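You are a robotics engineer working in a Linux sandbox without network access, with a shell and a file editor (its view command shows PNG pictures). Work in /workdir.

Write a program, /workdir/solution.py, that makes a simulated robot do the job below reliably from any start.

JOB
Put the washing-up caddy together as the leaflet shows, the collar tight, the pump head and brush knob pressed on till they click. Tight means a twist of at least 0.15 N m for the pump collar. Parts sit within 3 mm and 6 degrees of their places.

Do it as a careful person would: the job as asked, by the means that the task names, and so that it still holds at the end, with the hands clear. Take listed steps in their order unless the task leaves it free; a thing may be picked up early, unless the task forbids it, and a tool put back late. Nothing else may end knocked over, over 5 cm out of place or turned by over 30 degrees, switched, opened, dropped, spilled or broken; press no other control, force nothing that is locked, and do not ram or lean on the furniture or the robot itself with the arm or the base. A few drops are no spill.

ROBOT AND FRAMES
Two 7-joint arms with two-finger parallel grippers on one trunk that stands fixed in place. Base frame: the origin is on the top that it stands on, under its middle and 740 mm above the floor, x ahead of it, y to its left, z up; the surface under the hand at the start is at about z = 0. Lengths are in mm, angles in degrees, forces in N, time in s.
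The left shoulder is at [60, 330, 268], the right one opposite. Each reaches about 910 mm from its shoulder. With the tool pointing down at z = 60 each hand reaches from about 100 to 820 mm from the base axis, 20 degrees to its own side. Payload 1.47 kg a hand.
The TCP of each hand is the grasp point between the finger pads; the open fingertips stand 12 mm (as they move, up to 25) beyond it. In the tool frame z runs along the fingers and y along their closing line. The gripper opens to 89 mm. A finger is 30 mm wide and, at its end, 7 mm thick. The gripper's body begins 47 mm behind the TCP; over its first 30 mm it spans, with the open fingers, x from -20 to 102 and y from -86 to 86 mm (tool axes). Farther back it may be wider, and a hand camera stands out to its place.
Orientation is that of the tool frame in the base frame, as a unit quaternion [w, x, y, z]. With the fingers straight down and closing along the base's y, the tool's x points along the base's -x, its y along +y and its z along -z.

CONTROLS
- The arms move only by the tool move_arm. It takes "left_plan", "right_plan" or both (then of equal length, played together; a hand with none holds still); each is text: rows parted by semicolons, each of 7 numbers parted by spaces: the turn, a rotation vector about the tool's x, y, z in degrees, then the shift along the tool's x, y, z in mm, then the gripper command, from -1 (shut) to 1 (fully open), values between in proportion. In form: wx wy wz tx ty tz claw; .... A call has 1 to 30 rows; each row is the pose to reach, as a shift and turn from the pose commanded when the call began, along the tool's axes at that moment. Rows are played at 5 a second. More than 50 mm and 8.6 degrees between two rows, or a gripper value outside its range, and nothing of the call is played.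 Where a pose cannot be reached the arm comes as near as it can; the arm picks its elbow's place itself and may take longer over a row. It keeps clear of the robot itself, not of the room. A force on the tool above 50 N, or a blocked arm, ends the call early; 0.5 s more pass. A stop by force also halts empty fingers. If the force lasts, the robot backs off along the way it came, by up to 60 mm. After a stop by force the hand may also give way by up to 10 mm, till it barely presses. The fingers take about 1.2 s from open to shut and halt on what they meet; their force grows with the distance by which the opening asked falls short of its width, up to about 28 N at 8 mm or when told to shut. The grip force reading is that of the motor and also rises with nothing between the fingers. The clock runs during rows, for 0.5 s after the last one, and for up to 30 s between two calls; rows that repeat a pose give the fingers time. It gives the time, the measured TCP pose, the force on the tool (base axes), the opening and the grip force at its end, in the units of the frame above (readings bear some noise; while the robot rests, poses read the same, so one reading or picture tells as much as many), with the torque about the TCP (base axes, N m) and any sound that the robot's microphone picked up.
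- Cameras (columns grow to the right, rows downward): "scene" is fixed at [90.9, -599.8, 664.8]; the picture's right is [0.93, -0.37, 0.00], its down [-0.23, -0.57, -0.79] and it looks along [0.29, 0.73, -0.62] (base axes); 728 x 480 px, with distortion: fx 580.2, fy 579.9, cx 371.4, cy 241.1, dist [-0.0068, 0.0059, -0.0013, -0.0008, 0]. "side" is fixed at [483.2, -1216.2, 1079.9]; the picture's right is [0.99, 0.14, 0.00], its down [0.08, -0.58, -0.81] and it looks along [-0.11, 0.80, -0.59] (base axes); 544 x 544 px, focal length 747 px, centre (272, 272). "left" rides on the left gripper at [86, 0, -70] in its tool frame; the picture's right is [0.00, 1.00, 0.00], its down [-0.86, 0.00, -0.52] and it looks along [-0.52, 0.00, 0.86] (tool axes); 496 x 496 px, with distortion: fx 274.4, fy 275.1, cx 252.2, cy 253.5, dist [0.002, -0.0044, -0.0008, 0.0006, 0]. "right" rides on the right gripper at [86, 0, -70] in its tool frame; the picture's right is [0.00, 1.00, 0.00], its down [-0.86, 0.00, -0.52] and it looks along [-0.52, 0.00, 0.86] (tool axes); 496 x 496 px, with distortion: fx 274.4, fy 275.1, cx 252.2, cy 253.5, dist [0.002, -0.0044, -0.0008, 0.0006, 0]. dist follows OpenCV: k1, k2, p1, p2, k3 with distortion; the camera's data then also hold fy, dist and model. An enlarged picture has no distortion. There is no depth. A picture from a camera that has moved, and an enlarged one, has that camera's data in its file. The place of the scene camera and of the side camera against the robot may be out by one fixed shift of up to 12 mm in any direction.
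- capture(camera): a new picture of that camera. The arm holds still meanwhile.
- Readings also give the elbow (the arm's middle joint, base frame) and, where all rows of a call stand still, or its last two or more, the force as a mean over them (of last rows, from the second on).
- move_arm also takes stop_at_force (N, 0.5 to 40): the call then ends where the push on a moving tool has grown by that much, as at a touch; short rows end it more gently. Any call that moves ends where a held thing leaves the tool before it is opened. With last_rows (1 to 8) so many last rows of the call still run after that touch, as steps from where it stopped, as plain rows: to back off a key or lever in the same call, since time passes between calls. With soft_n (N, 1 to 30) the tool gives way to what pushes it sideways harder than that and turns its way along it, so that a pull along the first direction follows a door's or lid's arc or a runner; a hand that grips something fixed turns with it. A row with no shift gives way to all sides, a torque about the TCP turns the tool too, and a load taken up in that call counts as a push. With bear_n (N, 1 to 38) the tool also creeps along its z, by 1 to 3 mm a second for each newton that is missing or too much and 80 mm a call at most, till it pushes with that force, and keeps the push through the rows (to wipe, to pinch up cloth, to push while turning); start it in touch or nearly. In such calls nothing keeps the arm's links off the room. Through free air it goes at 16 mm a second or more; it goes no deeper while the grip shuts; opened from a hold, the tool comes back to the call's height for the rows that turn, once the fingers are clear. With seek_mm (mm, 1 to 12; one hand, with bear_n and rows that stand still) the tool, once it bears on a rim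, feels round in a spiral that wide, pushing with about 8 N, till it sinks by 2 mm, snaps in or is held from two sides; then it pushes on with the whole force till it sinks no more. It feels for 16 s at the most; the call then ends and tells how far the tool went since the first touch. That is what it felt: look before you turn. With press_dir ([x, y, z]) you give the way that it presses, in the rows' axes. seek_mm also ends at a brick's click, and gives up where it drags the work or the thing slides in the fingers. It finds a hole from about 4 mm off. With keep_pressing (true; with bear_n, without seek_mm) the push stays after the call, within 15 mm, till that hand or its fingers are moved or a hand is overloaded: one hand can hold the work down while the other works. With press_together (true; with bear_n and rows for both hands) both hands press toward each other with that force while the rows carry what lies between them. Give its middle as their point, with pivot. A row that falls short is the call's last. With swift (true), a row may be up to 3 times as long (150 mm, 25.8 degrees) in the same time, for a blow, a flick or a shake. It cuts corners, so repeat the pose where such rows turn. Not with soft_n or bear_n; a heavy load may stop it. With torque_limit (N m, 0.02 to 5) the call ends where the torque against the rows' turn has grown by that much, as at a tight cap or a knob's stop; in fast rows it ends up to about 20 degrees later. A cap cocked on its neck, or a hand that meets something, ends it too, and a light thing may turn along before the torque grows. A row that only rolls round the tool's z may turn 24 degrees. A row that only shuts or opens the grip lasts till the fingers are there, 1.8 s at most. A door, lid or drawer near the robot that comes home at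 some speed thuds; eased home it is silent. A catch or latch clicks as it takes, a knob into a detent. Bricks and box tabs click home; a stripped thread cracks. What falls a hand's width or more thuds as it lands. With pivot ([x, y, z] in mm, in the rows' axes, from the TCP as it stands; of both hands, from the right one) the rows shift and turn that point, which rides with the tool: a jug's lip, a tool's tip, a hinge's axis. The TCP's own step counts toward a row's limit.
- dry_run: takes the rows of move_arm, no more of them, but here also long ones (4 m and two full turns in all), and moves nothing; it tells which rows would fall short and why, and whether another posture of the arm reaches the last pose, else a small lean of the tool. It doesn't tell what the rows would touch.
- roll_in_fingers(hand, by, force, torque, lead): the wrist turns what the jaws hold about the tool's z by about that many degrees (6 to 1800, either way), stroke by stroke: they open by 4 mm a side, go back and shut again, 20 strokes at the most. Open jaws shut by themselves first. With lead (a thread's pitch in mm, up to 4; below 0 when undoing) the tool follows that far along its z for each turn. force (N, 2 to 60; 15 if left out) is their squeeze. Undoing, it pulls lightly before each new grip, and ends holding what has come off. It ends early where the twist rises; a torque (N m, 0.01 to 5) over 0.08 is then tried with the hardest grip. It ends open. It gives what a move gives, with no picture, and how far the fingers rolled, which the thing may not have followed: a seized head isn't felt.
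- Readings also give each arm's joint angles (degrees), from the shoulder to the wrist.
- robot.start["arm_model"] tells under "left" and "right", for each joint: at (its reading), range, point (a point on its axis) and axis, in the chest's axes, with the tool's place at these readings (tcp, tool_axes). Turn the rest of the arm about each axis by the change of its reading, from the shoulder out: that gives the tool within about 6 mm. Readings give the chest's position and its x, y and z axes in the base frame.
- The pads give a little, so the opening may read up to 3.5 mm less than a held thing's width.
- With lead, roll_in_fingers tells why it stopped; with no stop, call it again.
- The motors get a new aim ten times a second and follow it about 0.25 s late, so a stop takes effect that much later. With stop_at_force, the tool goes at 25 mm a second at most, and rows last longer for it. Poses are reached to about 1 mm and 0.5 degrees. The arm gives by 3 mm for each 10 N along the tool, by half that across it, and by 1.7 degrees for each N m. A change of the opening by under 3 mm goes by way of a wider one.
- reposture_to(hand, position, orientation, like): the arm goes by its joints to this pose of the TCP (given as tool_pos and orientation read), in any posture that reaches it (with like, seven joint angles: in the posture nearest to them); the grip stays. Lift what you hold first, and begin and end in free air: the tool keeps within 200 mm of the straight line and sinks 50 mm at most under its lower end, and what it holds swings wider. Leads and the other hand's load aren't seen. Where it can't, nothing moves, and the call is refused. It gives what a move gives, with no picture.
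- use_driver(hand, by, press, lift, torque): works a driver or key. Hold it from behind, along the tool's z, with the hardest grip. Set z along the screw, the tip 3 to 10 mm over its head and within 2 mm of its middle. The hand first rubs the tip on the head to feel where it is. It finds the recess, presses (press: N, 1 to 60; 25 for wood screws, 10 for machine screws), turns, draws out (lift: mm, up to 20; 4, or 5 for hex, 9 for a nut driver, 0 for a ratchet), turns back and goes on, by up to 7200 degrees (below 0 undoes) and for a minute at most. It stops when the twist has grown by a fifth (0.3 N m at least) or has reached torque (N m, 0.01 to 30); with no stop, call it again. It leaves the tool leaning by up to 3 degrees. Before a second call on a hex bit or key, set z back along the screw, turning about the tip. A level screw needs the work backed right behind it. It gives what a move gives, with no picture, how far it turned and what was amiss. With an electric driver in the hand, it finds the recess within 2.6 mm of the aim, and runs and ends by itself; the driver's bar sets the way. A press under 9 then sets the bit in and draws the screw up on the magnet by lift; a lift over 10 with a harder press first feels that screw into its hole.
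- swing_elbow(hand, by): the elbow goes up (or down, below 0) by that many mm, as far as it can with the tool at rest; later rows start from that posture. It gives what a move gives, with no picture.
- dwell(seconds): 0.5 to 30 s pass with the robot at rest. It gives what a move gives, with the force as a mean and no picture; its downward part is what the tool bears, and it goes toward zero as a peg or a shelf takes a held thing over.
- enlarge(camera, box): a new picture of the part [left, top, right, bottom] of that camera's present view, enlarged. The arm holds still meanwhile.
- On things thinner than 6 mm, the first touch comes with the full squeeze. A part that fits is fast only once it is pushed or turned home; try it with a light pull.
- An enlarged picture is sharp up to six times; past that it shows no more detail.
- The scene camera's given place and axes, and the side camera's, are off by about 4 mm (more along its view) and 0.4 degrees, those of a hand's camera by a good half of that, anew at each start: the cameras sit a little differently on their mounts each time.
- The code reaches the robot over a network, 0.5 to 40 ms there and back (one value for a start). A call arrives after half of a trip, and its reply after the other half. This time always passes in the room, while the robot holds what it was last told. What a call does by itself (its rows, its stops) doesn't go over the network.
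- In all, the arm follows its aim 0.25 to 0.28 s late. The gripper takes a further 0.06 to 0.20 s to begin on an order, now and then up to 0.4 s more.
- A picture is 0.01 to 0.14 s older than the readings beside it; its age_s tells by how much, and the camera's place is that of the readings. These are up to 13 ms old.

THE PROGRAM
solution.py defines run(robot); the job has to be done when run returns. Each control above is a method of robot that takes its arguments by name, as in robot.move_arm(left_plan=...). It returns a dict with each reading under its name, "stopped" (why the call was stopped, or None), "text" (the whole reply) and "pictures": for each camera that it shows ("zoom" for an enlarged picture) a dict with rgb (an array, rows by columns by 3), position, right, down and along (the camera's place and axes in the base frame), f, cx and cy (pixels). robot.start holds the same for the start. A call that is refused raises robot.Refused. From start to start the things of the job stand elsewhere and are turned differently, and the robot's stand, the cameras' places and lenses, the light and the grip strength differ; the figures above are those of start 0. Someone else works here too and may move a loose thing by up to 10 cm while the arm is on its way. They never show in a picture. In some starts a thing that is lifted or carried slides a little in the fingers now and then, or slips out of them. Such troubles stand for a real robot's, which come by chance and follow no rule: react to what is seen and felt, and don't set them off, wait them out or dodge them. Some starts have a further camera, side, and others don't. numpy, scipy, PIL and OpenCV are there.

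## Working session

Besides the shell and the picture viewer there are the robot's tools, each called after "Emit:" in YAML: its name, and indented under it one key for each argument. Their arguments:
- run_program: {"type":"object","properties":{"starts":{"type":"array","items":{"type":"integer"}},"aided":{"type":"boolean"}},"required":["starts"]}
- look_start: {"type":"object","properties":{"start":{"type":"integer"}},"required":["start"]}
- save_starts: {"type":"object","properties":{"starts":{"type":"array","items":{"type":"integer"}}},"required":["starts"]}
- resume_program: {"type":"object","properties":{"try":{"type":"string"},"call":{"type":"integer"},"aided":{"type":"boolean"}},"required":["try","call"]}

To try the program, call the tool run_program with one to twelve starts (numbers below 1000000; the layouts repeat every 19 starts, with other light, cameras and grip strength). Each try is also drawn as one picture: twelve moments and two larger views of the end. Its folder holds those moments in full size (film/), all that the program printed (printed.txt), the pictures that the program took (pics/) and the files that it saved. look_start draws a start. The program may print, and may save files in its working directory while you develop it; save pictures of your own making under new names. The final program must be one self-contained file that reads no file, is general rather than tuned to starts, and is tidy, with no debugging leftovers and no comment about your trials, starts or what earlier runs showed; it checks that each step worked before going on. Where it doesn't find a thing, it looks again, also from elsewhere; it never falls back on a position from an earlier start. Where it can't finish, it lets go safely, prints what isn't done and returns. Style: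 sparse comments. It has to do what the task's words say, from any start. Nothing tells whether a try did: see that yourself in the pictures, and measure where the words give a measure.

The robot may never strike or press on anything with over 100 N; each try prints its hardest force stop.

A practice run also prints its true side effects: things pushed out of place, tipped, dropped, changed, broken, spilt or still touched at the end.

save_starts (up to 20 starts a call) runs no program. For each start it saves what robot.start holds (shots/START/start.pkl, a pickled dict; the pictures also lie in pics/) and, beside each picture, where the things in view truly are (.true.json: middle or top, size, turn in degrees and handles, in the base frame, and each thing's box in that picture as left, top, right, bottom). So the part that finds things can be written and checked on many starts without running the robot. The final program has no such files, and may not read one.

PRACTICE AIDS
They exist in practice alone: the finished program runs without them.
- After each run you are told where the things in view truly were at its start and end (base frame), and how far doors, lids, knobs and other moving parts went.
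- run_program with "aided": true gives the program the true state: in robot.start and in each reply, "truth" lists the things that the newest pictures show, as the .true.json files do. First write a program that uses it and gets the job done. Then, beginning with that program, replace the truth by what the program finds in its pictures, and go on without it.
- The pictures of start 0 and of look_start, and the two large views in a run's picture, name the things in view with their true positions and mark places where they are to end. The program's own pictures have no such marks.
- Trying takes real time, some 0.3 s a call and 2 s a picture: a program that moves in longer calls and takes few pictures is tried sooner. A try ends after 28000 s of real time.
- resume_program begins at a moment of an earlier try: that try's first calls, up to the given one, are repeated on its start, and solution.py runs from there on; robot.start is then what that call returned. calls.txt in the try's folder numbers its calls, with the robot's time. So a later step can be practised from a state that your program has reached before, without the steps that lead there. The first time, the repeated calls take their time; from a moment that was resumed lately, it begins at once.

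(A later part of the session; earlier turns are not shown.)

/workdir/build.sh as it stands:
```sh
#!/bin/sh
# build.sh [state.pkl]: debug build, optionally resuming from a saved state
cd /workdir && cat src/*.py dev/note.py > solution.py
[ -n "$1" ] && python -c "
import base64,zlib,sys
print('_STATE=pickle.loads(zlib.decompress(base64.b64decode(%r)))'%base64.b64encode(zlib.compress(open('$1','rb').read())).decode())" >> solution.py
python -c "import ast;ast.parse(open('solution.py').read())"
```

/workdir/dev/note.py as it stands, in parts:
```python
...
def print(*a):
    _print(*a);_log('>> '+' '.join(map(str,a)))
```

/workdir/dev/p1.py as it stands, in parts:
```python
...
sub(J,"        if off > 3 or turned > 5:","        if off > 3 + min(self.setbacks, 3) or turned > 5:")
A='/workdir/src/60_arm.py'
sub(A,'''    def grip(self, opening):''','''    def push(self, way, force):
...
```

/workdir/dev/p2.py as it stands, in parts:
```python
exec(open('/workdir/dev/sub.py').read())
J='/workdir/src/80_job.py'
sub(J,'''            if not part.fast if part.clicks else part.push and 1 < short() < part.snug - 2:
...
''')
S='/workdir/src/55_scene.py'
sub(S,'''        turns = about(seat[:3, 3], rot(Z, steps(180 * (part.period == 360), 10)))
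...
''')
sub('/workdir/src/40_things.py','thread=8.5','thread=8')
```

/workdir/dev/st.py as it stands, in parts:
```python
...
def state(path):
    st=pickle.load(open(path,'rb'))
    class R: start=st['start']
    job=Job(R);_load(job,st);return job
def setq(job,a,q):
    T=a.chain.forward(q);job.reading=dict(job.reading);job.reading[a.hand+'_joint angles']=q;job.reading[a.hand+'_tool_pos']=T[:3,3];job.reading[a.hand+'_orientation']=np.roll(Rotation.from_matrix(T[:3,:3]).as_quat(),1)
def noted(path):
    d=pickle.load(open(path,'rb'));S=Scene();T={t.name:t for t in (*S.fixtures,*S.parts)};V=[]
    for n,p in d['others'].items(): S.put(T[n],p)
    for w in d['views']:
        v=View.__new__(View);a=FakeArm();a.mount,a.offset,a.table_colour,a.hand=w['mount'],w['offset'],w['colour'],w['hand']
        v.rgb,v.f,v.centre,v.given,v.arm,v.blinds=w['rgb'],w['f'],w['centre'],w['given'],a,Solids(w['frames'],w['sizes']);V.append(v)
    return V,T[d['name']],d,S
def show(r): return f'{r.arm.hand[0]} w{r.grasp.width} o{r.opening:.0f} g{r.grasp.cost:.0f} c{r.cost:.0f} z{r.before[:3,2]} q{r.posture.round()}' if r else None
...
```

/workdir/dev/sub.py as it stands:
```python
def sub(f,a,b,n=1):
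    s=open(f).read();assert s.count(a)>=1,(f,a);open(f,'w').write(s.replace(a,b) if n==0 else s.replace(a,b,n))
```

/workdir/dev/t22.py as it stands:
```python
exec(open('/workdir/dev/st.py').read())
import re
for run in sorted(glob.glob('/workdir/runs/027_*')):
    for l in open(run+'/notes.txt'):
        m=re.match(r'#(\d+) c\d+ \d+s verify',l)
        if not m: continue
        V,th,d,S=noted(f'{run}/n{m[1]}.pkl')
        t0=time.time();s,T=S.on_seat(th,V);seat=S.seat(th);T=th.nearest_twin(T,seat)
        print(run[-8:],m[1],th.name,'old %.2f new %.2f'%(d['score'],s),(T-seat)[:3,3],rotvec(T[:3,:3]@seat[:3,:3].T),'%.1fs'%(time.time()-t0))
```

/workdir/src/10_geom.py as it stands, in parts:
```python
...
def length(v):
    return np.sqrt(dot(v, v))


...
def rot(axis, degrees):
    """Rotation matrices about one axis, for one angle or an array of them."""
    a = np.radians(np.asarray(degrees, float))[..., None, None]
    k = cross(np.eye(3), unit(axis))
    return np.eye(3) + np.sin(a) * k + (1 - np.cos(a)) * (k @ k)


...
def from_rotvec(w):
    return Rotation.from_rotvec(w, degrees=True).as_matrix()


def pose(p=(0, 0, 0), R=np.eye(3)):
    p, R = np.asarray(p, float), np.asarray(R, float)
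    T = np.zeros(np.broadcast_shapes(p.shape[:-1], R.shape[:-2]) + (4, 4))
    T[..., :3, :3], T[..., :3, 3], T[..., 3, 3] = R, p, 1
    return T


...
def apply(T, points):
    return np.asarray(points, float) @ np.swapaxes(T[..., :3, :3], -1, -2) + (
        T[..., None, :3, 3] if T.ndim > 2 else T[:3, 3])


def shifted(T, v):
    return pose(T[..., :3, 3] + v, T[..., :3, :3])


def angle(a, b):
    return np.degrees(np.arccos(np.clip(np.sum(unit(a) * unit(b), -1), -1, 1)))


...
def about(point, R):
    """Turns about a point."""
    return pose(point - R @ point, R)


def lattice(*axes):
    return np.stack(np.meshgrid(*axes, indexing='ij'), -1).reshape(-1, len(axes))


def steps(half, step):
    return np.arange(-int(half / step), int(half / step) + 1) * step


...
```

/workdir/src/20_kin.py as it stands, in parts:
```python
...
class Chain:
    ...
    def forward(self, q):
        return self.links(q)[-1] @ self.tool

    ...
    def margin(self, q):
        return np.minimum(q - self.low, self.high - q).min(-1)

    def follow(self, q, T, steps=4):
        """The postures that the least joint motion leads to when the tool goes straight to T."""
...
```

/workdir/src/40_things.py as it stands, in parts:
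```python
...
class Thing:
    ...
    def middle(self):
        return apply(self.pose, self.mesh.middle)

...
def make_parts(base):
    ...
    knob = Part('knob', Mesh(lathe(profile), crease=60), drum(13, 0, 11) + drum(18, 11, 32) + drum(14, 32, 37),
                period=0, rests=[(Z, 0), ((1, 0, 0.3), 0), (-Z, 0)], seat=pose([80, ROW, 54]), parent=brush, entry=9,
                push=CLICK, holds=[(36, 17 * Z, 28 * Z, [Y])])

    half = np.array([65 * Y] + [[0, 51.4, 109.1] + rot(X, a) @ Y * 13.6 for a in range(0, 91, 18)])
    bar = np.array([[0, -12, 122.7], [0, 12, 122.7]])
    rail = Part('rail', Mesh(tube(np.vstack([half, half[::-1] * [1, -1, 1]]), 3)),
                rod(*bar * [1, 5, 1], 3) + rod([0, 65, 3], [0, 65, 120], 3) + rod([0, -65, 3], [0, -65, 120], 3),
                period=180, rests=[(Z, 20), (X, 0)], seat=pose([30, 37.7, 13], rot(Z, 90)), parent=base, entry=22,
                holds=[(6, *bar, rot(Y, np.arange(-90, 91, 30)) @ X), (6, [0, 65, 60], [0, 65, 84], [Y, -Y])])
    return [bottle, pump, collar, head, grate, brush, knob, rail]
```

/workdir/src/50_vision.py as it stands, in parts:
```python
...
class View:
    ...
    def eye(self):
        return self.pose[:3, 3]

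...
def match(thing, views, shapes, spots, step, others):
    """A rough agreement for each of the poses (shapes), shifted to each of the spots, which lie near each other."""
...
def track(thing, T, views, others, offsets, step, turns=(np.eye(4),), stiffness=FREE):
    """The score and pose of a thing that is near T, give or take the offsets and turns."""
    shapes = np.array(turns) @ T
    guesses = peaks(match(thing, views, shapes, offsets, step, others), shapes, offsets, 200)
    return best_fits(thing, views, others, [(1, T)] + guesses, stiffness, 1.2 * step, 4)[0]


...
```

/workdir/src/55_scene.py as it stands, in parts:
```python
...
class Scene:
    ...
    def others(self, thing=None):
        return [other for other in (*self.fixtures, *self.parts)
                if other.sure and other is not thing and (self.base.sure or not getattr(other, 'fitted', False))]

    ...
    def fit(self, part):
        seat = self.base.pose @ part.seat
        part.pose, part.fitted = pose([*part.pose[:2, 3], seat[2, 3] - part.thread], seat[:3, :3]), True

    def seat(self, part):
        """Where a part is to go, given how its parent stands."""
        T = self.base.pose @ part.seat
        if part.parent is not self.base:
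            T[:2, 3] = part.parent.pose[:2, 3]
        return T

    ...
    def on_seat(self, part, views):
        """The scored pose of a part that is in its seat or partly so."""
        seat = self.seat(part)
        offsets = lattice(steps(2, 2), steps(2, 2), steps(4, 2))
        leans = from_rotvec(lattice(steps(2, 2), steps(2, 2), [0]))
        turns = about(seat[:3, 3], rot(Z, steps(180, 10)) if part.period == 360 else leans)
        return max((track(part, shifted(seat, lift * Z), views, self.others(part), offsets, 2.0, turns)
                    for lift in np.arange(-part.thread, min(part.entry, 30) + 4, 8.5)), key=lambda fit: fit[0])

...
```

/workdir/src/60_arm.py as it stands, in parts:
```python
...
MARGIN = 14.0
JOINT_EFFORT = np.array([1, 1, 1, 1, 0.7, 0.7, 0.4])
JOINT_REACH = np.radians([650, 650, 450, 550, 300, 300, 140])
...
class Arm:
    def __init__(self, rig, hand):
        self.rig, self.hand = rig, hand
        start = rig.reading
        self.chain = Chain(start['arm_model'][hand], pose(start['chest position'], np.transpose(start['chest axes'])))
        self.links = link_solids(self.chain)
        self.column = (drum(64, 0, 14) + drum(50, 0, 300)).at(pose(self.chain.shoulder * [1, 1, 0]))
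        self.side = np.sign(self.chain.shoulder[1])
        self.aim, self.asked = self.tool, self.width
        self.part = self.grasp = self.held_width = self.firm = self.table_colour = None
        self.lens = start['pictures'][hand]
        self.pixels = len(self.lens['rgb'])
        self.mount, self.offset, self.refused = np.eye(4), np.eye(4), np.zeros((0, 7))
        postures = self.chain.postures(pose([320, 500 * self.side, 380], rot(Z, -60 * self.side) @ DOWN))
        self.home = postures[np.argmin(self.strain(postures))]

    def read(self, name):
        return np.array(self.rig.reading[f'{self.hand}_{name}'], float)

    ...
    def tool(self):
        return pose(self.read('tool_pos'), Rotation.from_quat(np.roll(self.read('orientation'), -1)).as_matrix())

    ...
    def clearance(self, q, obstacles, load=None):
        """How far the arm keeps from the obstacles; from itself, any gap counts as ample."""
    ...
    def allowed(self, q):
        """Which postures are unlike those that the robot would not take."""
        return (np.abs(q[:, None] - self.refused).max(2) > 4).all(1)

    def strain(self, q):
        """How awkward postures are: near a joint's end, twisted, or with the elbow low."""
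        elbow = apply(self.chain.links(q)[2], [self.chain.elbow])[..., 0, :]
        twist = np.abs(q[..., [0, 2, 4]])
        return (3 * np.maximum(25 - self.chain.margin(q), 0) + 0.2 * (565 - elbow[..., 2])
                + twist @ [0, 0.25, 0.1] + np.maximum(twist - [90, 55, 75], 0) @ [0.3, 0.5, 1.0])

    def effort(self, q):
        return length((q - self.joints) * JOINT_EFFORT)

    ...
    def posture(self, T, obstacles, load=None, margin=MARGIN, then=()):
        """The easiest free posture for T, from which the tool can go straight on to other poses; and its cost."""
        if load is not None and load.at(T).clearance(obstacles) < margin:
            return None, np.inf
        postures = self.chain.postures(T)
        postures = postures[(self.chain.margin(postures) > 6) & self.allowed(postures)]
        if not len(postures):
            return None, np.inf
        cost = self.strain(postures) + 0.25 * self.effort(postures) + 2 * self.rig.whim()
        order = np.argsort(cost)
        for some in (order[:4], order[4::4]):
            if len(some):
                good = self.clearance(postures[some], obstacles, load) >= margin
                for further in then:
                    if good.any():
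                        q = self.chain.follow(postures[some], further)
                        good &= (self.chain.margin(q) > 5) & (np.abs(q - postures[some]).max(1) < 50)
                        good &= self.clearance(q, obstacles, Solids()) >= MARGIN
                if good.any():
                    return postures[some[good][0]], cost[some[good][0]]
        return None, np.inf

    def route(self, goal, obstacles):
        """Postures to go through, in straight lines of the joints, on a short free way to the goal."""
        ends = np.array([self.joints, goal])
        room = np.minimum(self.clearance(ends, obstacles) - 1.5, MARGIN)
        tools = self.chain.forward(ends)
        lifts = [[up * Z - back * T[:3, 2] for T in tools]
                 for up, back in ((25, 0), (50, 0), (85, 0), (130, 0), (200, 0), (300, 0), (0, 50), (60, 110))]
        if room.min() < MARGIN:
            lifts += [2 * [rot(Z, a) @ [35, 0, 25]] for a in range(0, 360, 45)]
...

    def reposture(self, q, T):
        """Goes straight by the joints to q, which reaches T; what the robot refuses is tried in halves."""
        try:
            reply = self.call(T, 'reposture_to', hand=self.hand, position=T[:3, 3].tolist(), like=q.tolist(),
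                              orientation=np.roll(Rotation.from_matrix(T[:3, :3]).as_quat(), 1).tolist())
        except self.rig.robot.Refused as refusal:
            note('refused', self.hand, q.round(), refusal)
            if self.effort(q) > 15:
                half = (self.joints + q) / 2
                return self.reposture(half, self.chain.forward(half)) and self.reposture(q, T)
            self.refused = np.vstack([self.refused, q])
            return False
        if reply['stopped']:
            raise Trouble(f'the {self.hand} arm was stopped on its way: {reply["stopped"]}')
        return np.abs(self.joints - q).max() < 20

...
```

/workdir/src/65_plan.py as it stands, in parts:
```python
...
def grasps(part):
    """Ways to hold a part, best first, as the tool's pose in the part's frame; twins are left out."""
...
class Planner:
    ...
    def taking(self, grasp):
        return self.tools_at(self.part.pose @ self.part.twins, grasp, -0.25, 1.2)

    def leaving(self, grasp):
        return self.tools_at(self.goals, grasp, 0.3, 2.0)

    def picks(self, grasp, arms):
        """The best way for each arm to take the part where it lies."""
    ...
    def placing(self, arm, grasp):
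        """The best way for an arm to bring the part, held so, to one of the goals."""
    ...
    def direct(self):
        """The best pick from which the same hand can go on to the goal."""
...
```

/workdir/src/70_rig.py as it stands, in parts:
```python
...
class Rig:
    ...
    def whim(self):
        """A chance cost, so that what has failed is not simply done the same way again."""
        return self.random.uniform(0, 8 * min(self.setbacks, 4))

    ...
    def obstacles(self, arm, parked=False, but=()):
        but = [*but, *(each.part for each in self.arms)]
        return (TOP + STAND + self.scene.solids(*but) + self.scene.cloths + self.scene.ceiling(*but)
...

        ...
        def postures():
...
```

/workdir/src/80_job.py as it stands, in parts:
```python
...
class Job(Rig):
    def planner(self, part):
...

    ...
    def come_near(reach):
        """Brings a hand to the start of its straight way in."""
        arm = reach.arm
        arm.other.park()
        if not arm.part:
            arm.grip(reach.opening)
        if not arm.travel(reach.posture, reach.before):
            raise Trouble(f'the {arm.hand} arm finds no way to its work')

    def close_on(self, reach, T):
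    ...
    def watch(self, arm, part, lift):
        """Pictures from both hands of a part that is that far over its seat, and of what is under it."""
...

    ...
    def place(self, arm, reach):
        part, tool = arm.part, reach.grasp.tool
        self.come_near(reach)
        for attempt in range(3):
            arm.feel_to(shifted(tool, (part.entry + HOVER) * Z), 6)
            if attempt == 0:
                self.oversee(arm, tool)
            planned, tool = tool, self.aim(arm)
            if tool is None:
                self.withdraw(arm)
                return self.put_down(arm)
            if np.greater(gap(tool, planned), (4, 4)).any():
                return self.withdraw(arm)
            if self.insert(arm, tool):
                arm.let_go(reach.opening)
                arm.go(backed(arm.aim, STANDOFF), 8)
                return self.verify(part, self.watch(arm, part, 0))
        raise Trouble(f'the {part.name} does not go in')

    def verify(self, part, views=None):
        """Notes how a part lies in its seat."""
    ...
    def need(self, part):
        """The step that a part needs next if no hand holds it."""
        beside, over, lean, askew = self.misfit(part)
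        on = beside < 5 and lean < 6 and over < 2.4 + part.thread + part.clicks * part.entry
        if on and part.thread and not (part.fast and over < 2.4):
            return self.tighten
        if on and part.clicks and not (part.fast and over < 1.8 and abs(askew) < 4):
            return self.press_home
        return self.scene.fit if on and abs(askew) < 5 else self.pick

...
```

```bash
cd /workdir && cat > dev/t23.py <<'EOF'
exec(open('/workdir/dev/st.py').read())
job=state('/workdir/runs/028_start12/s58.pkl');S=job.scene
part=S.parts[0]
P=job.planner(part);r=P.direct();print(show(r),r.before[:3,3],r.before[:3,0]);a=r.arm
O=job.obstacles(a)
print('clear',a.clearance(r.posture,O),a.joints,a.chain.low,a.chain.high)
T=r.before
for d in (25*Z,50*Z,85*Z,130*Z,200*Z,300*Z,-50*T[:3,2],60*Z-110*T[:3,2]):
    q=a.chain.follow(r.posture,shifted(T,d));print(d,q,a.clearance(q,O),a.chain.margin(q))
n=0
for g in grasps(part):
    if g.firm and len(P.taking(g)) and len(P.leaving(g)) and np.allclose(g.tool[:2,3],0,atol=9):
        for p in P.picks(g,job.arms):
            pl=P.placing(p.arm,g)
            print('tilt',round(angle(g.tool[:3,2],-Z)),show(p),'|',show(pl));n+=1
        if n>25:break
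EOF
python dev/t23.py
```

```text
l w51.4 o65 g32 c55 z[ 0.8  0.4 -0.5] q[ 30. -31. 106. 155.   5.  74. 147.] [ 50.4 195.   64.7] [0.4 0.2 0.9]
clear 40.0 [-32.8 -31.3  -0.3 120.7   0.   90.5  86.9] [-175. -116. -175.   -3. -175.  -95. -175.] [175. 118. 175. 181. 175. 178. 175.]
[ 0.  0. 25.] [ 38.7 -28.4  95.3 155.3   1.7  78.3 147.6] 40.0 25.6988175677985
[ 0.  0. 50.] [ 48.3 -28.4  84.6 155.1  -0.3  83.1 146.7] 40.0 25.941507500954486
[ 0.  0. 85.] [ 58.4 -31.7  73.1 154.   -1.6  89.7 143.3] 40.0 26.99477556229209
[  0.   0. 130.] [ 65.8 -36.5  63.1 151.5  -3.9  97.6 138.6] 40.0 29.47207828054252
[  0.   0. 200.] [ 72.2 -40.4  52.2 145.4  -9.6 108.6 133.1] 40.0 35.560999196866675
[  0.   0. 300.] [ 75.1 -41.5  43.6 133.  -18.3 121.9 125.1] 40.0 48.04040127107302
[-37.7 -21.3  25. ] [ 29.5 -30.9 105.2 146.9   4.2  81.8 147.3] 36.829777376648735 27.74399830976975
[-83.  -46.8 115. ] [ 38.2 -27.5  93.  133.9  -1.1  99.6 146.9] 30.442821957306407 28.105061734774353
tilt 30 l w51.4 o58 g24 c62 z[ 0.8  0.4 -0.5] q[ 32. -30. 103. 156.   4.  74. 147.] | l w51.4 o61 g24 c19 z[-0.4 -0.4 -0.9] q[ 59. -16.   3. 154.  46.  43.  72.]
tilt 30 r w51.4 o58 g24 c119 z[ 0.8  0.4 -0.5] q[ -19.  -90.   97.   91. -143.  -44. -113.] | r w51.4 o61 g24 c25 z[ 0.4 -0.4 -0.9] q[ 42.  -7.  46. 139. -18.  68. -38.]
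tilt 30 l w51.4 o65 g25 c64 z[ 0.8  0.4 -0.5] q[ 32. -30. 103. 156.   4.  74. 147.] | l w51.4 o61 g25 c15 z[-0.4 -0.4 -0.9] q[ 58. -17.   4. 154.  46.  43.  72.]
tilt 30 r w51.4 o58 g25 c102 z[ 0.8  0.4 -0.5] q[145.  62. -37.  92. 139. -45. -53.] | r w51.4 o61 g25 c20 z[-0.4 -0.4 -0.9] q[ 27.   3.  39. 129.   9.  77.  17.]
tilt 30 l w51.4 o58 g27 c65 z[ 0.8  0.4 -0.5] q[ 30. -31. 106. 156.   5.  73. 147.] | l w51.4 o61 g27 c18 z[-0.4 -0.4 -0.9] q[ 54. -17.   8. 153.  48.  44.  72.]
tilt 30 r w51.4 o65 g27 c110 z[ 0.8  0.4 -0.5] q[145.  64. -37.  92. 140. -45. -53.] | r w51.4 o61 g27 c22 z[-0.4 -0.4 -0.9] q[ 12.   2.  54. 130.   9.  77.  17.]
tilt 30 l w51.4 o58 g28 c66 z[ 0.8  0.4 -0.5] q[ 30. -31. 106. 155.   5.  73. 147.] | l w51.4 o61 g28 c16 z[-0.4  0.4 -0.9] q[ 40.  11.  29. 120.   7.  78.  22.]
tilt 30 r w51.4 o65 g28 c103 z[ 0.8  0.4 -0.5] q[145.  63. -37.  92. 140. -45. -53.] | r w51.4 o61 g28 c21 z[-0.4 -0.4 -0.9] q[ 12.   2.  54. 130.   9.  77.  17.]
tilt 30 l w51.4 o65 g32 c59 z[ 0.8  0.4 -0.5] q[ 30. -31. 106. 155.   5.  74. 147.] | l w51.4 o61 g32 c24 z[-0.4  0.4 -0.9] q[ 40.  11.  29. 120.   7.  78.  22.]
tilt 30 r w51.4 o65 g32 c101 z[ 0.8  0.4 -0.5] q[145.  63. -37.  92. 140. -45. -53.] | r w51.4 o61 g32 c25 z[ 0.4 -0.4 -0.9] q[ 51.  -8.  36. 139. -19.  69. -38.]
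tilt 30 l w51.4 o65 g33 c53 z[ 0.8  0.4 -0.5] q[ 30. -31. 106. 155.   5.  74. 147.] | l w51.4 o61 g33 c23 z[-0.4  0.4 -0.9] q[ 40.  11.  29. 119.   7.  79.  22.]
tilt 30 r w51.4 o65 g33 c106 z[ 0.8  0.4 -0.5] q[146.  63. -37.  92. 140. -45. -53.] | r w51.4 o61 g33 c17 z[-0.4 -0.4 -0.9] q[ 12.   2.  54. 130.   9.  78.  17.]
tilt 45 l w51.4 o65 g37 c67 z[ 0.6  0.3 -0.7] q[ 93. -20.  33. 167. -11.  71. -23.] | l w51.4 o61 g37 c17 z[-0.5 -0.5 -0.7] q[  52.  -13.    1.  154.   62.   52. -128.]
tilt 45 r w51.4 o65 g37 c148 z[ 0.6  0.3 -0.7] q[ -30.  -66.  113.   89. -160.  -41.   67.] | r w51.4 o61 g37 c23 z[-0.5  0.5 -0.7] q[  25.  -23.   20.  161.   62.   64. -133.]
tilt 45 l w51.4 o65 g37 c66 z[ 0.6  0.3 -0.7] q[ 93. -20.  33. 167. -11.  71. 157.] | l w51.4 o61 g37 c17 z[-0.5  0.5 -0.7] q[ 61.  23.   5. 106.  13.  94.  17.]
tilt 30 l w51.4 o65 g37 c60 z[ 0.8  0.4 -0.5] q[ 30. -31. 106. 155.   5.  74. 147.] | l w51.4 o61 g37 c20 z[-0.4  0.4 -0.9] q[ 40.  11.  29. 119.   7.  79.  22.]
tilt 30 r w51.4 o65 g37 c100 z[ 0.8  0.4 -0.5] q[146.  63. -37.  92. 140. -45. -53.] | r w51.4 o61 g37 c24 z[-0.4 -0.4 -0.9] q[ 13.   2.  53. 129.   9.  78.  17.]
tilt 45 l w51.4 o58 g39 c64 z[ 0.6  0.3 -0.7] q[ 94. -20.  33. 167. -11.  71. -23.] | l w51.4 o61 g39 c21 z[-0.5 -0.5 -0.7] q[  51.  -13.    2.  154.   62.   53. -128.]
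tilt 45 r w51.4 o58 g39 c130 z[ 0.6  0.3 -0.7] q[ -29.  -69.  109.   90. -153.  -42.   62.] | r w51.4 o61 g39 c27 z[-0.5 -0.5 -0.7] q[  13.   23.   54.  118.    0.   90. -153.]
tilt 45 l w51.4 o65 g39 c64 z[ 0.6  0.3 -0.7] q[ 94. -20.  33. 167. -11.  71. 157.] | l w51.4 o61 g39 c16 z[-0.5 -0.5 -0.7] q[ 51. -13.   2. 154.  62.  53.  52.]
tilt 30 l w51.4 o58 g41 c65 z[ 0.8  0.4 -0.5] q[ 28. -31. 108. 154.   6.  73. 147.] | l w51.4 o61 g41 c16 z[-0.4  0.4 -0.9] q[ 39.  10.  30. 120.   8.  79.  22.]
tilt 30 r w51.4 o58 g41 c108 z[ 0.8  0.4 -0.5] q[146.  64. -38.  91. 141. -45. -53.] | r w51.4 o61 g41 c22 z[-0.4  0.4 -0.9] q[ 38. -29.  18. 160.  50.  54.  67.]
tilt 30 l w51.4 o58 g45 c59 z[ 0.8  0.4 -0.5] q[ 28. -31. 108. 154.   6.  74. 147.] | l w51.4 o61 g45 c19 z[-0.4  0.4 -0.9] q[ 39.  10.  30. 120.   8.  79.  22.]
tilt 30 r w51.4 o65 g45 c110 z[ 0.8  0.4 -0.5] q[146.  64. -38.  91. 141. -45. -53.] | r w51.4 o61 g45 c21 z[ 0.4 -0.4 -0.9] q[ 59.  -8.  29. 139. -19.  70. -38.]
tilt 30 l w51.4 o65 g45 c51 z[ 0.8  0.4 -0.5] q[ 30. -31. 106. 154.   5.  75. 147.] | l w51.4 o61 g45 c15 z[-0.4 -0.4 -0.9] q[ 51. -18.  11. 153.  47.  46.  72.]
tilt 30 r w51.4 o65 g45 c106 z[ 0.8  0.4 -0.5] q[146.  63. -37.  92. 140. -45. -53.] | r w51.4 o61 g45 c16 z[-0.4 -0.4 -0.9] q[ 13.   2.  53. 129.   9.  78.  17.]
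```

```bash
cd /workdir && python dev/st.py 028_start6 66 76; grep -E "^c(25[0-9]|26[0-8]) " runs/028_start6/trace.txt | cut -c1-160
```

```text
c250 move_arm  | l [354.2, -146.6, 184.4] w6.0 F[0.7, -1.2, -0.5]
c251 reposture_to hand=left like=[ 40. -11.  12. 121.  17.  82. -47.] | l [235.0, -1.6, 269.0] w6.0 F[-0.3, -0.7, -0.5]
c252 reposture_to hand=left like=[ 35. -24.   5. 145.   2.  59. -48.] | l [319.6, 111.5, 199.5] w6.0 F[0.0, 0.1, -0.2]
c253 move_arm stop_at_force=5 | l [319.6, 111.9, 189.5] w6.0 F[0.1, -0.2, -1.0]
c254 reposture_to hand=right like=[-15. -21.   5. 130.  18.  96.   9.] | r [332.5, -298.2, 279.7] w88.9 F[-0.5, 0.2, -0.1]
c255 reposture_to hand=right like=[  4. -11.   9. 138.  37. 102. -69.] | r [230.4, -134.9, 237.3] w88.9 F[0.2, 0.1, 0.0]
c256 reposture_to hand=right like=[  25.  -25.    9.  151.   30.   69. -104.] | r [234.1, -102.3, 171.5] w88.9 F[0.7, -0.3, -0.3]
c257 reposture_to hand=right like=[  47.  -38.    9.  164.   22.   36. -140.] | r [240.8, -44.4, 184.9] w88.9 F[-0.3, 0.9, -0.3]
c258 reposture_to hand=right like=[  63.  -17.   14.  165.   45.   -7. -137.] | r [235.6, 40.8, 161.0] w88.9 F[-0.3, 0.2, 0.0]
c259 reposture_to hand=right like=[  79.    4.   19.  165.   67.  -49. -134.] | r [229.0, 20.0, 148.7] w88.9 F[-0.1, 0.5, 0.0]
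c260 reposture_to hand=right like=[  74.   14.   14.  161.   53.  -53. -128.] | r [260.4, 45.4, 118.6] w88.9 F[-0.3, 0.1, 0.1]
c261 enlarge camera=left box=[108  72 396 360]
c262 enlarge camera=right box=[107  54 432 380]
c263 move_arm stop_at_force=5 | l [320.6, 111.6, 181.4] w6.0 F[-0.2, -1.0, -1.1]
c264 move_arm stop_at_force=4 | l [321.2, 111.4, 153.5] w6.0 F[0.2, 0.2, 0.0] STOP stopped in row 16 (left hand): the force on the tool changed
c265 move_arm  | l [320.5, 112.4, 153.4] w15.9 F[-0.3, -1.2, 0.5]
c266 move_arm  | l [321.4, 112.4, 223.5] w15.9 F[0.6, -0.3, -0.4]
c267 enlarge camera=left box=[132  75 370 313]
c268 enlarge camera=right box=[ 94  45 409 360]
```

View /workdir/v/n.png

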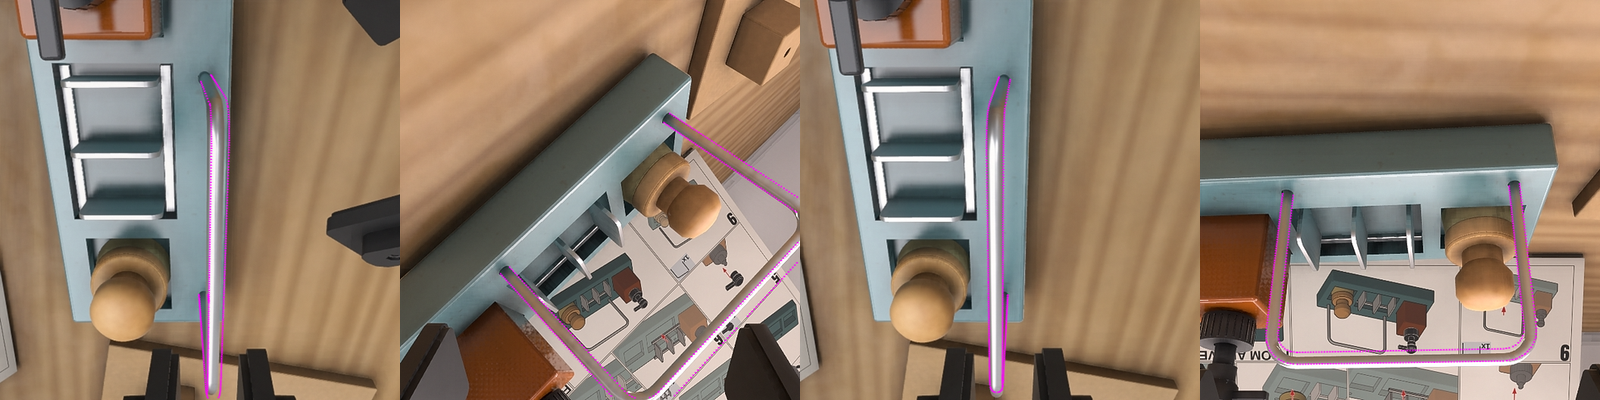

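```bash
cd /workdir && cat > dev/t24.py <<'EOF'
exec(open('/workdir/dev/st.py').read())
import re
PIN=np.diag(1/np.array([2,2,0.1,2,2,2.])**2)
for run in sorted(glob.glob('/workdir/runs/02[78]_*')):
    for l in open(run+'/notes.txt'):
        m=re.match(r'#(\d+) c\d+ \d+s verify rail',l)
        if not m: continue
        V,th,d,S=noted(f'{run}/n{m[1]}.pkl');seat=S.seat(th)
        leans = about(seat[:3,3],from_rotvec(lattice(steps(2, 2), steps(2, 2), [0])))
        out=[track(th,shifted(seat,z*Z),V,S.others(th),lattice(steps(1,1),steps(1,1),[0]),1.5,leans,PIN)[0] for z in range(-4,7)]
        print(run[-8:],m[1],np.round(np.array(out)*100))
EOF
python dev/t24.py
cat > dev/t25.py <<'EOF'
exec(open('/workdir/dev/st.py').read())
job=state('/workdir/runs/028_start12/s58.pkl');S=job.scene
part=S.parts[0]
P=job.planner(part);r=P.direct();a=r.arm
O=job.obstacles(a)
T=r.before
for d in (0*Z,130*Z,300*Z):
    q=a.chain.follow(r.posture,shifted(T,d))
    line=np.linspace(a.joints,q,15);print(d,a.clearance(line,O).round())
    line=np.linspace(r.posture,q,15);print('   ',a.clearance(line,O).round())
print(a.route(r.posture,O))
print(a.clearance(a.joints,O), a.refused)
EOF
python dev/t25.py
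```

```text
7_start0 97 [67. 66. 67. 72. 65. 64. 59. 63. 62. 62. 59.]
7_start1 68 [62. 61. 61. 69. 67. 59. 59. 58. 55. 57. 56.]
_start10 66 [70. 70. 69. 70. 71. 70. 68. 67. 67. 69. 66.]
_start10 85 [66. 69. 69. 70. 70. 68. 66. 67. 65. 64. 63.]
_start10 98 [61. 61. 64. 67. 65. 63. 62. 60. 58. 57. 59.]
_start10 107 [70. 70. 71. 70. 70. 69. 69. 69. 69. 68. 66.]
_start10 127 [67. 66. 67. 67. 69. 66. 67. 65. 66. 63. 61.]
_start10 133 [60. 65. 66. 74. 71. 60. 60. 61. 62. 61. 57.]
8_start2 67 [58. 57. 65. 69. 66. 52. 57. 58. 57. 57. 57.]
8_start5 68 [62. 60. 61. 67. 64. 60. 59. 57. 55. 55. 55.]
8_start6 66 [58. 60. 63. 65. 68. 59. 57. 62. 67. 63. 59.]
8_start6 76 [63. 65. 67. 74. 74. 62. 57. 63. 62. 61. 60.]
[0. 0. 0.] [ 40.  40.  40.  40.  40.  40.  40.  40.  40.  15. -37. -34. -45.   7.  40.]
    [40. 40. 40. 40. 40. 40. 40. 40. 40. 40. 40. 40. 40. 40. 40.]
[  0.   0. 130.] [ 40.  40.  40.  40.  40.  40.  40.  40.  40.  37.  -6. -14. -48.   9.  40.]
    [40. 40. 40. 40. 40. 40. 40. 40. 40. 40. 40. 40. 40. 40. 40.]
[  0.   0. 300.] [ 40.  40.  40.  40.  40.  40.  40.  40.  40.  40.  22.   9. -29.  -5.  40.]
    [40. 40. 40. 37. 32. 28. 26. 25. 26. 30. 31. 33. 35. 38. 40.]
None
40.0 []
```

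```bash
cd /workdir && cat > dev/p3.py <<'EOF'
exec(open('/workdir/dev/sub.py').read())
A='/workdir/src/60_arm.py'
a=open(A).read()
i,j=a.index("    def route"),a.index("    def reposture")
a=a[:i]+'''    def stations(self, ends, obstacles, scatter):
        """Free postures that a way between two others might go through."""
        tools, random = self.chain.forward(ends), self.rig.random
        lifts = [[up * Z - back * T[:3, 2] for T in tools]
                 for up, back in ((25, 0), (50, 0), (85, 0), (130, 0), (200, 0), (300, 0), (0, 50), (60, 110))]
        if self.clearance(ends, obstacles).min() < MARGIN + 1.5:
            lifts += [2 * [rot(Z, a) @ [35, 0, 25]] for a in range(0, 360, 45)]
        lifted = self.chain.follow(np.tile(ends, (len(lifts), 1)), shifted(tools, np.array(lifts)).reshape(-1, 4, 4))
        known = np.vstack([lifted, self.home])
        blends = random.uniform(size=(60, 7))
        mixed = random.choice(known, 60) * blends + random.choice(known, 60) * (1 - blends)
        stations = np.vstack([known, mixed + random.normal(0, scatter, mixed.shape)])
        return stations[(self.chain.margin(stations) > 4) & (self.clearance(stations, obstacles) >= MARGIN)]

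    def passable(self, a, b, obstacles, room_a, room_b):
        """Whether the straight line of the joints is free; near its ends, the room that is there will do."""
        travel = np.abs(b - a) @ JOINT_REACH
        share = np.linspace(0, 1, int(travel / 18) + 2)
        needed = np.minimum(np.minimum(room_a + 0.1 * travel * share, room_b + 0.1 * travel * (1 - share)), MARGIN)
        q = a + share[:, None] * (b - a)
        return self.allowed(q[1:]).all() and all((self.clearance(q[some], obstacles) >= needed[some]).all()
                                                 for some in (slice(len(q) // 16, None, len(q) // 8 + 1), slice(None)))

    def route(self, goal, obstacles):
        """Postures to go through, in straight lines of the joints, on a short free way to the goal."""
        ends = np.array([self.joints, goal])
        for scatter in (12, 25, 35, 45):
            nodes = np.vstack([ends, self.stations(ends, obstacles, scatter)])
            room = np.r_[self.clearance(ends, obstacles) - 1.5, np.full(len(nodes) - 2, MARGIN)]
            cost, checked = length((nodes[:, None] - nodes) * JOINT_EFFORT) + 6, set()
            for _ in range(250):
                distance, before = dijkstra(cost, indices=1, return_predecessors=True)
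                if distance[0] > 1e5:
                    break
                way = [0]
                while way[-1] != 1:
                    way.append(before[way[-1]])
                for i, j in set(zip(way, way[1:])) - checked:
                    if not self.passable(nodes[i], nodes[j], obstacles, room[i], room[j]):
                        cost[i, j] = cost[j, i] = 1e6
                        break
                    checked.add((i, j))
                else:
                    return nodes[way]
        return None

'''+a[j:]
open(A,'w').write(a)
S='/workdir/src/55_scene.py'
sub(S,'lattice(steps(2, 2), steps(2, 2), steps(4, 2))','lattice(steps(2, 1), steps(2, 1), [0])')
sub(S,'''offsets, 2.0, turns)
                    for lift in np.arange(-part.thread, min(part.entry, 30) + 4, 8.5))''','''offsets, 1.7, turns)
                    for lift in np.arange(-part.thread, min(part.entry, 30) + 2, 3))''')
sub(S,"pose([*part.pose[:2, 3], seat[2, 3] - part.thread], seat[:3, :3])","pose([*part.middle[:2], seat[2, 3] - part.thread], seat[:3, :3])")
sub(S,"*part.middle[:2], seat","*apply(part.pose, part.mark)[:2], seat")
sub('/workdir/src/40_things.py','seat=pose([30, 37.7, 13]','seat=pose([30, 37.7, 12.5]')
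EOF
python dev/p3.py; cat > dev/t26.py <<'EOF'
exec(open('/workdir/dev/st.py').read())
job=state('/workdir/runs/028_start12/s58.pkl');S=job.scene
r=job.planner(S.parts[0]).direct();a=r.arm;O=job.obstacles(a)
for k in range(5):
    t0=time.time();w=a.route(r.posture,O);print(None if w is None else np.c_[w,a.chain.forward(w)[:,:3,3]].round(),time.time()-t0)
job=state('/workdir/runs/027_start10/s235.pkl');a=job.arms[1];h=a.other
setq(job,a,np.array([27,-5,44,126,4,58,-108.]))
for k in range(4):
    t0=time.time();w=h.route(h.home,job.obstacles(h));print(None if w is None else np.c_[w,h.chain.forward(w)[:,:3,3]].round(),time.time()-t0)
EOF
python dev/t26.py; sed -i 's/027_\*/02[78]_*/' dev/t22.py; python dev/t22.py | grep -E "rail|pump head|collar"
```

```text
[[ -33.  -31.   -0.  121.    0.   90.   87.  320.  500.  380.]
 [  -6. -100.  -14.  159.  -44.  113.  121.   78.  523.  295.]
 [  34.  -64.   90.   47.  -18.  156.   79. -292.  301.  458.]
 [  29.  -31.  105.  147.    4.   82.  147.   13.  174.   90.]
 [  30.  -31.  106.  155.    5.   74.  147.   50.  195.   65.]] 4.696719646453857
[[ -33.  -31.   -0.  121.    0.   90.   87.  320.  500.  380.]
 [  70.  -61.   43.   76.   12.  122.  127. -227.  291.  562.]
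 [  29.  -31.  105.  147.    4.   82.  147.   13.  174.   90.]
 [  30.  -31.  106.  155.    5.   74.  147.   50.  195.   65.]] 3.8203682899475098
[[ -33.  -31.   -0.  121.    0.   90.   87.  320.  500.  380.]
 [  33.  -86.   25.  101.   15.  146.  124. -122.  289.  446.]
 [  46.  -89.   60.  138.   51.  125.  127. -146.  195.  190.]
 [  30.  -31.  106.  155.    5.   74.  147.   50.  195.   65.]] 3.9411394596099854
[[-33. -31.  -0. 121.   0.  90.  87. 320. 500. 380.]
 [ 78. -74.  79. 162. -68. 165.  40. -57. 442. 461.]
 [ 38. -27.  93. 134.  -1. 100. 147. -33. 148. 180.]
 [ 30. -31. 106. 155.   5.  74. 147.  50. 195.  65.]] 4.0708794593811035
[[-33. -31.  -0. 121.   0.  90.  87. 320. 500. 380.]
 [ 34. -40.  41. 162.  -1.  83. 122. 167. 233. 151.]
 [ 63. -52.  67. 168.  49.  80. 147. -39. 218.  60.]
 [ 30. -31. 106. 155.   5.  74. 147.  50. 195.  65.]] 1.7688090801239014
[[ 99. -24.  41. 152. -21.  86.  21.  13. 134. 184.]
 [109. -77.  33. 136. -29.  92. -38. -19. 192. 505.]
 [ 39. -44.  11. 103.  -9.  77.  27. 261.  88. 633.]
 [-33. -31.  -0. 121.  -0.  91.  87. 320. 500. 380.]] 2.9950859546661377
[[ 99. -24.  41. 152. -21.  86.  21.  13. 134. 184.]
 [126. -51.  -9.  97.  13. 116.  18. -31. 215. 584.]
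 [-33. -26.  -0. 102.  -0. 104.  87. 320. 500. 465.]
 [-33. -31.  -0. 121.  -0.  91.  87. 320. 500. 380.]] 4.341693878173828
[[  99.  -24.   41.  152.  -21.   86.   21.   13.  134.  184.]
 [  84.  -27.  106.  110.  -69.   99.   29. -390.  247.  460.]
 [  58.  -43.   38.   71.  -81.  100.   70.   42.  275.  914.]
 [ -33.  -31.   -0.  121.   -0.   91.   87.  320.  500.  380.]] 4.298838376998901
[[ 99. -24.  41. 152. -21.  86.  21.  13. 134. 184.]
 [103. -49.  46. 137. -55.  96.  16. -46.  97. 496.]
 [ 67. -51.  33.  80. -34.  97.  65. -16. 175. 768.]
 [-33. -31.  -0. 121.  -0.  91.  87. 320. 500. 380.]] 2.0989561080932617
7_start0 32 collar old 0.78 new 0.78 [-0.2 -0.4  0.2] [-0.2 -0.1  0. ] 1.4s
7_start0 36 collar old 0.15 new 0.77 [ 0.  -1.2 -7.6] [ 0.5 -1.1 -0. ] 1.3s
7_start0 63 pump head old 0.68 new 0.68 [-0.7 -0.1  0.4] [0.7 1.1 0.8] 1.4s
7_start0 97 rail old 0.72 new 0.72 [ 0.1 -0.3 -0.3] [-0.   0.1  0. ] 2.4s
7_start0 98 pump head old 0.67 new 0.67 [-0.4 -0.8  0.5] [0.6 1.  0.8] 1.6s
7_start1 30 collar old 0.74 new 0.74 [ 0.8 -0.2 -0.8] [-0.1  0.   0. ] 1.4s
7_start1 34 collar old 0.11 new 0.77 [ 0.1  0.1 -7.8] [ 0.2  0.3 -0. ] 1.3s
7_start1 43 pump head old 0.67 new 0.67 [-0.8  0.6  0.2] [ 0.  -0.1  0.7] 1.5s
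7_start1 68 rail old 0.69 new 0.69 [ 0.8 -0.4 -0.3] [-1.3 -0.3 -0.2] 2.0s
7_start1 69 pump head old 0.62 new 0.62 [-0.5  0.9 -0. ] [0.4 0.4 0.8] 1.6s
_start10 30 collar old 0.74 new 0.77 [-0.2 -0.  -0.4] [-0.3 -0.1 -0. ] 1.3s
_start10 34 collar old 0.76 new 0.77 [-1.4 -0.4 -8. ] [ 0.   0.3 -0. ] 1.4s
_start10 41 pump head old 0.64 new 0.64 [-0.6  0.6 -0.2] [ 0.2  1.1 -0.6] 1.4s
_start10 66 rail old 0.69 new 0.70 [ 0.6 -0.5  0.3] [-1.3 -0.1  0.1] 1.8s
_start10 85 rail old 0.66 new 0.68 [-1.3 -0.3 -0. ] [-2.2 -0.7 -0. ] 1.8s
_start10 98 rail old 0.61 new 0.66 [ 0.6 -0.6 -0.3] [-1.2 -0.   0.1] 1.9s
_start10 107 rail old 0.70 new 0.70 [ 3.  -0.1  1.1] [ 0.1 -1.8  0.1] 1.9s
_start10 127 rail old 0.67 new 0.67 [3.6 0.2 2.1] [ 1.5 -2.  -0.2] 1.8s
_start10 133 rail old 0.74 new 0.74 [-0.6 -0.5  0. ] [-0.2  0.1 -0.3] 1.9s
_start10 134 pump head old 0.69 new 0.69 [-1.7  0.7  0.2] [ 1.   1.7 -0.5] 1.5s
7_start2 33 collar old 0.74 new 0.75 [-0.7 -0.9 -0.7] [-0.1  3.  -0. ] 1.3s
7_start2 37 collar old 0.76 new 0.78 [ 0.  -1.4 -7.8] [ 0.1  0.  -0. ] 1.3s
8_start2 32 collar old 0.73 new 0.73 [-0.4  1.1 -0.6] [0.7 0.4 0. ] 1.2s
8_start2 36 collar old 0.76 new 0.75 [-0.8  0.4 -8.3] [-0.4  0.4  0. ] 1.2s
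8_start2 43 pump head old 0.59 new 0.59 [0.2 0.4 0.7] [ 0.7 -2.6  0.1] 1.2s
8_start2 67 rail old 0.58 new 0.69 [ 0.5 -0.1 -0.6] [-0.1 -1.8 -0.1] 1.9s
8_start2 68 pump head old 0.65 new 0.65 [-0.2  0.9 -0.2] [ 1.1  0.6 -1. ] 1.3s
8_start5 32 collar old 0.79 new 0.79 [-0.  -1.2  0.2] [-0.2  0.2  0. ] 1.2s
8_start5 36 collar old 0.76 new 0.76 [ 0.3 -0.9 -7.9] [ 0.3  0.1 -0. ] 1.1s
8_start5 43 pump head old 0.68 new 0.68 [0.1 0.5 0.1] [0.2 0.  0.4] 1.4s
8_start5 68 rail old 0.66 new 0.66 [ 0.2 -0.4  0. ] [ 0.1 -0.   0.2] 2.0s
8_start5 69 pump head old 0.67 new 0.67 [-0.2  1.6 -0.3] [ 0.  -0.   0.2] 1.4s
8_start6 31 collar old 0.70 new 0.70 [ 0.2 -0.  -0.6] [-0.6  0.2  0. ] 1.2s
8_start6 35 collar old 0.75 new 0.73 [-0.3  0.2 -8.4] [0.4 0.6 0. ] 1.2s
8_start6 42 pump head old 0.70 new 0.70 [ 0.4  1.6 -0.8] [ 1.1 -0.6  0.4] 1.3s
8_start6 66 rail old 0.66 new 0.69 [-0.6 -0.3  0.2] [ 0.2 -1.7 -0.7] 1.8s
8_start6 76 rail old 0.65 new 0.75 [-0.9  0.6 -0.1] [-0.   1.9 -0.1] 1.9s
8_start6 77 pump head old 0.66 new 0.66 [ 0.9  3.  -0.5] [ 0.5 -0.3  0.1] 1.3s
```

View /workdir/runs/028_start6/film.png

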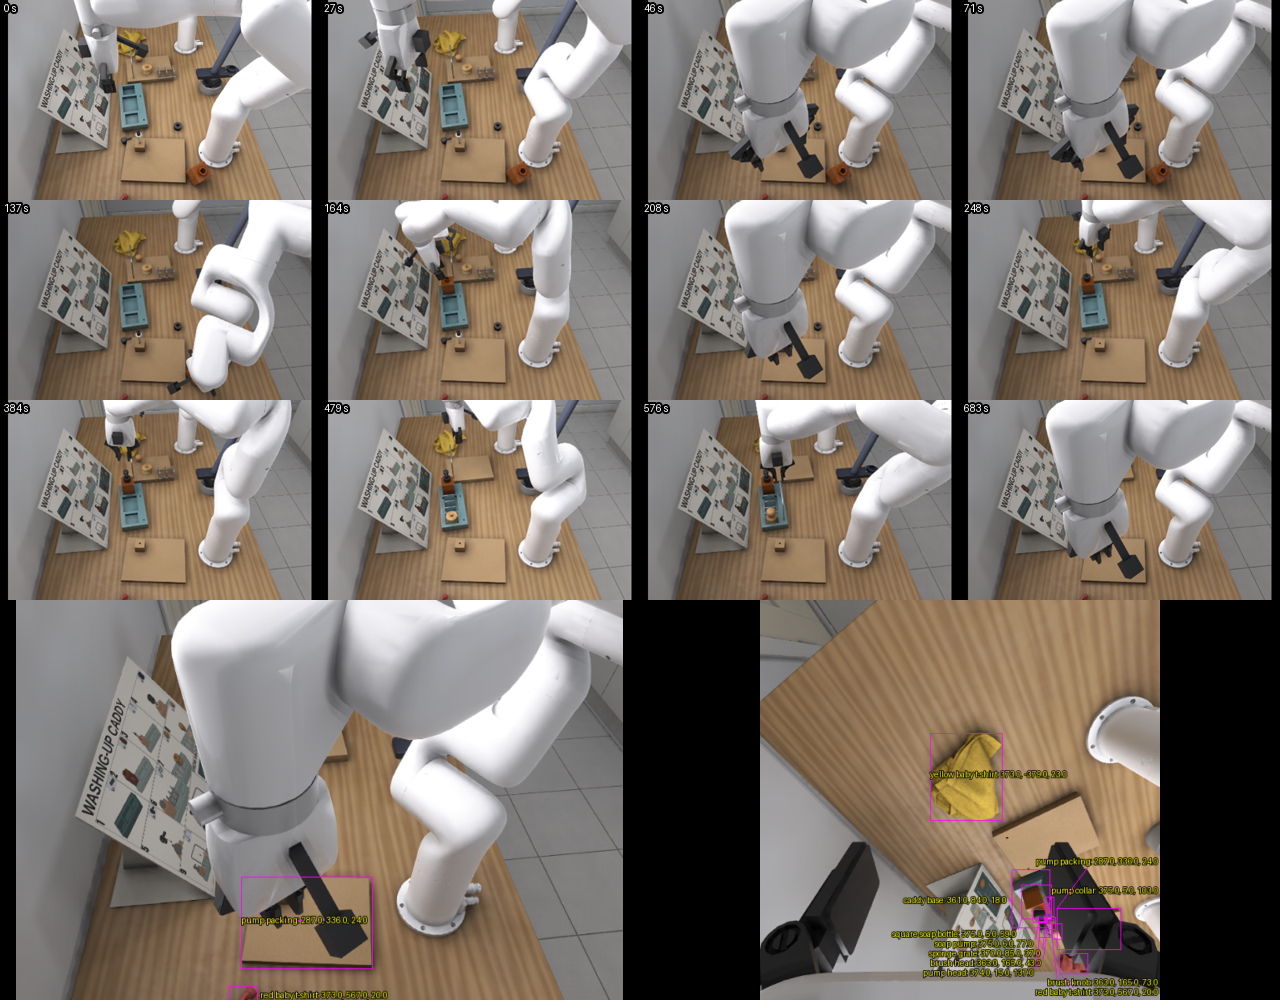

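```bash
cd /workdir && cat > dev/p4.py <<'EOF'
exec(open('/workdir/dev/sub.py').read())
A='/workdir/src/60_arm.py';J='/workdir/src/80_job.py'
sub(A,'''        return stations[(self.chain.margin(stations) > 4) & (self.clearance(stations, obstacles) >= MARGIN)]
''','''        x, _, z = self.chain.forward(stations)[:, :3, 3].T
        stations = stations[(self.chain.margin(stations) > 4) & (x > -150) & (z < 700)]
        return stations[self.clearance(stations, obstacles) >= MARGIN]
''')
sub(A,'''        self.mount, self.offset, self.refused = np.eye(4), np.eye(4), np.zeros((0, 7))
''','''        self.mount = self.offset = np.eye(4)
        self.refused = self.shunned = np.zeros((0, 7))
''')
sub(A,'''        cost = self.strain(postures) + 0.25 * self.effort(postures) + 2 * self.rig.whim()
''','''        cost = (self.strain(postures) + 0.25 * self.effort(postures) + 2 * self.rig.whim()
                + 100 * (np.abs(postures[:, None] - self.shunned).max(2) < 25).sum(1))
''')
sub(J,'''        if not arm.travel(reach.posture, reach.before):
''','''        if not arm.travel(reach.posture, reach.before):
            arm.shunned = np.vstack([arm.shunned, reach.posture])
''')
sub(J,'''                return self.verify(part, self.watch(arm, part, 0))
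''','''                self.verify(part, self.watch(arm, part, 0))
                return self.verify(part) if self.need(part) == self.pick else None
''')
sub(J,'beside < 5 and','beside < 7 and')
EOF
python dev/p4.py; ./build.sh; python dev/t26.py | grep -oE "(None|\]\]) [0-9.]+$" | tr '\n' ' '
```

```text
]] 2.981628656387329 ]] 2.680527925491333 ]] 3.2827842235565186 ]] 3.0108628273010254 None 3.2603437900543213 ]] 2.4551491737365723 ]] 2.96026349067688 ]] 2.7053706645965576 ]] 2.742588996887207 
```

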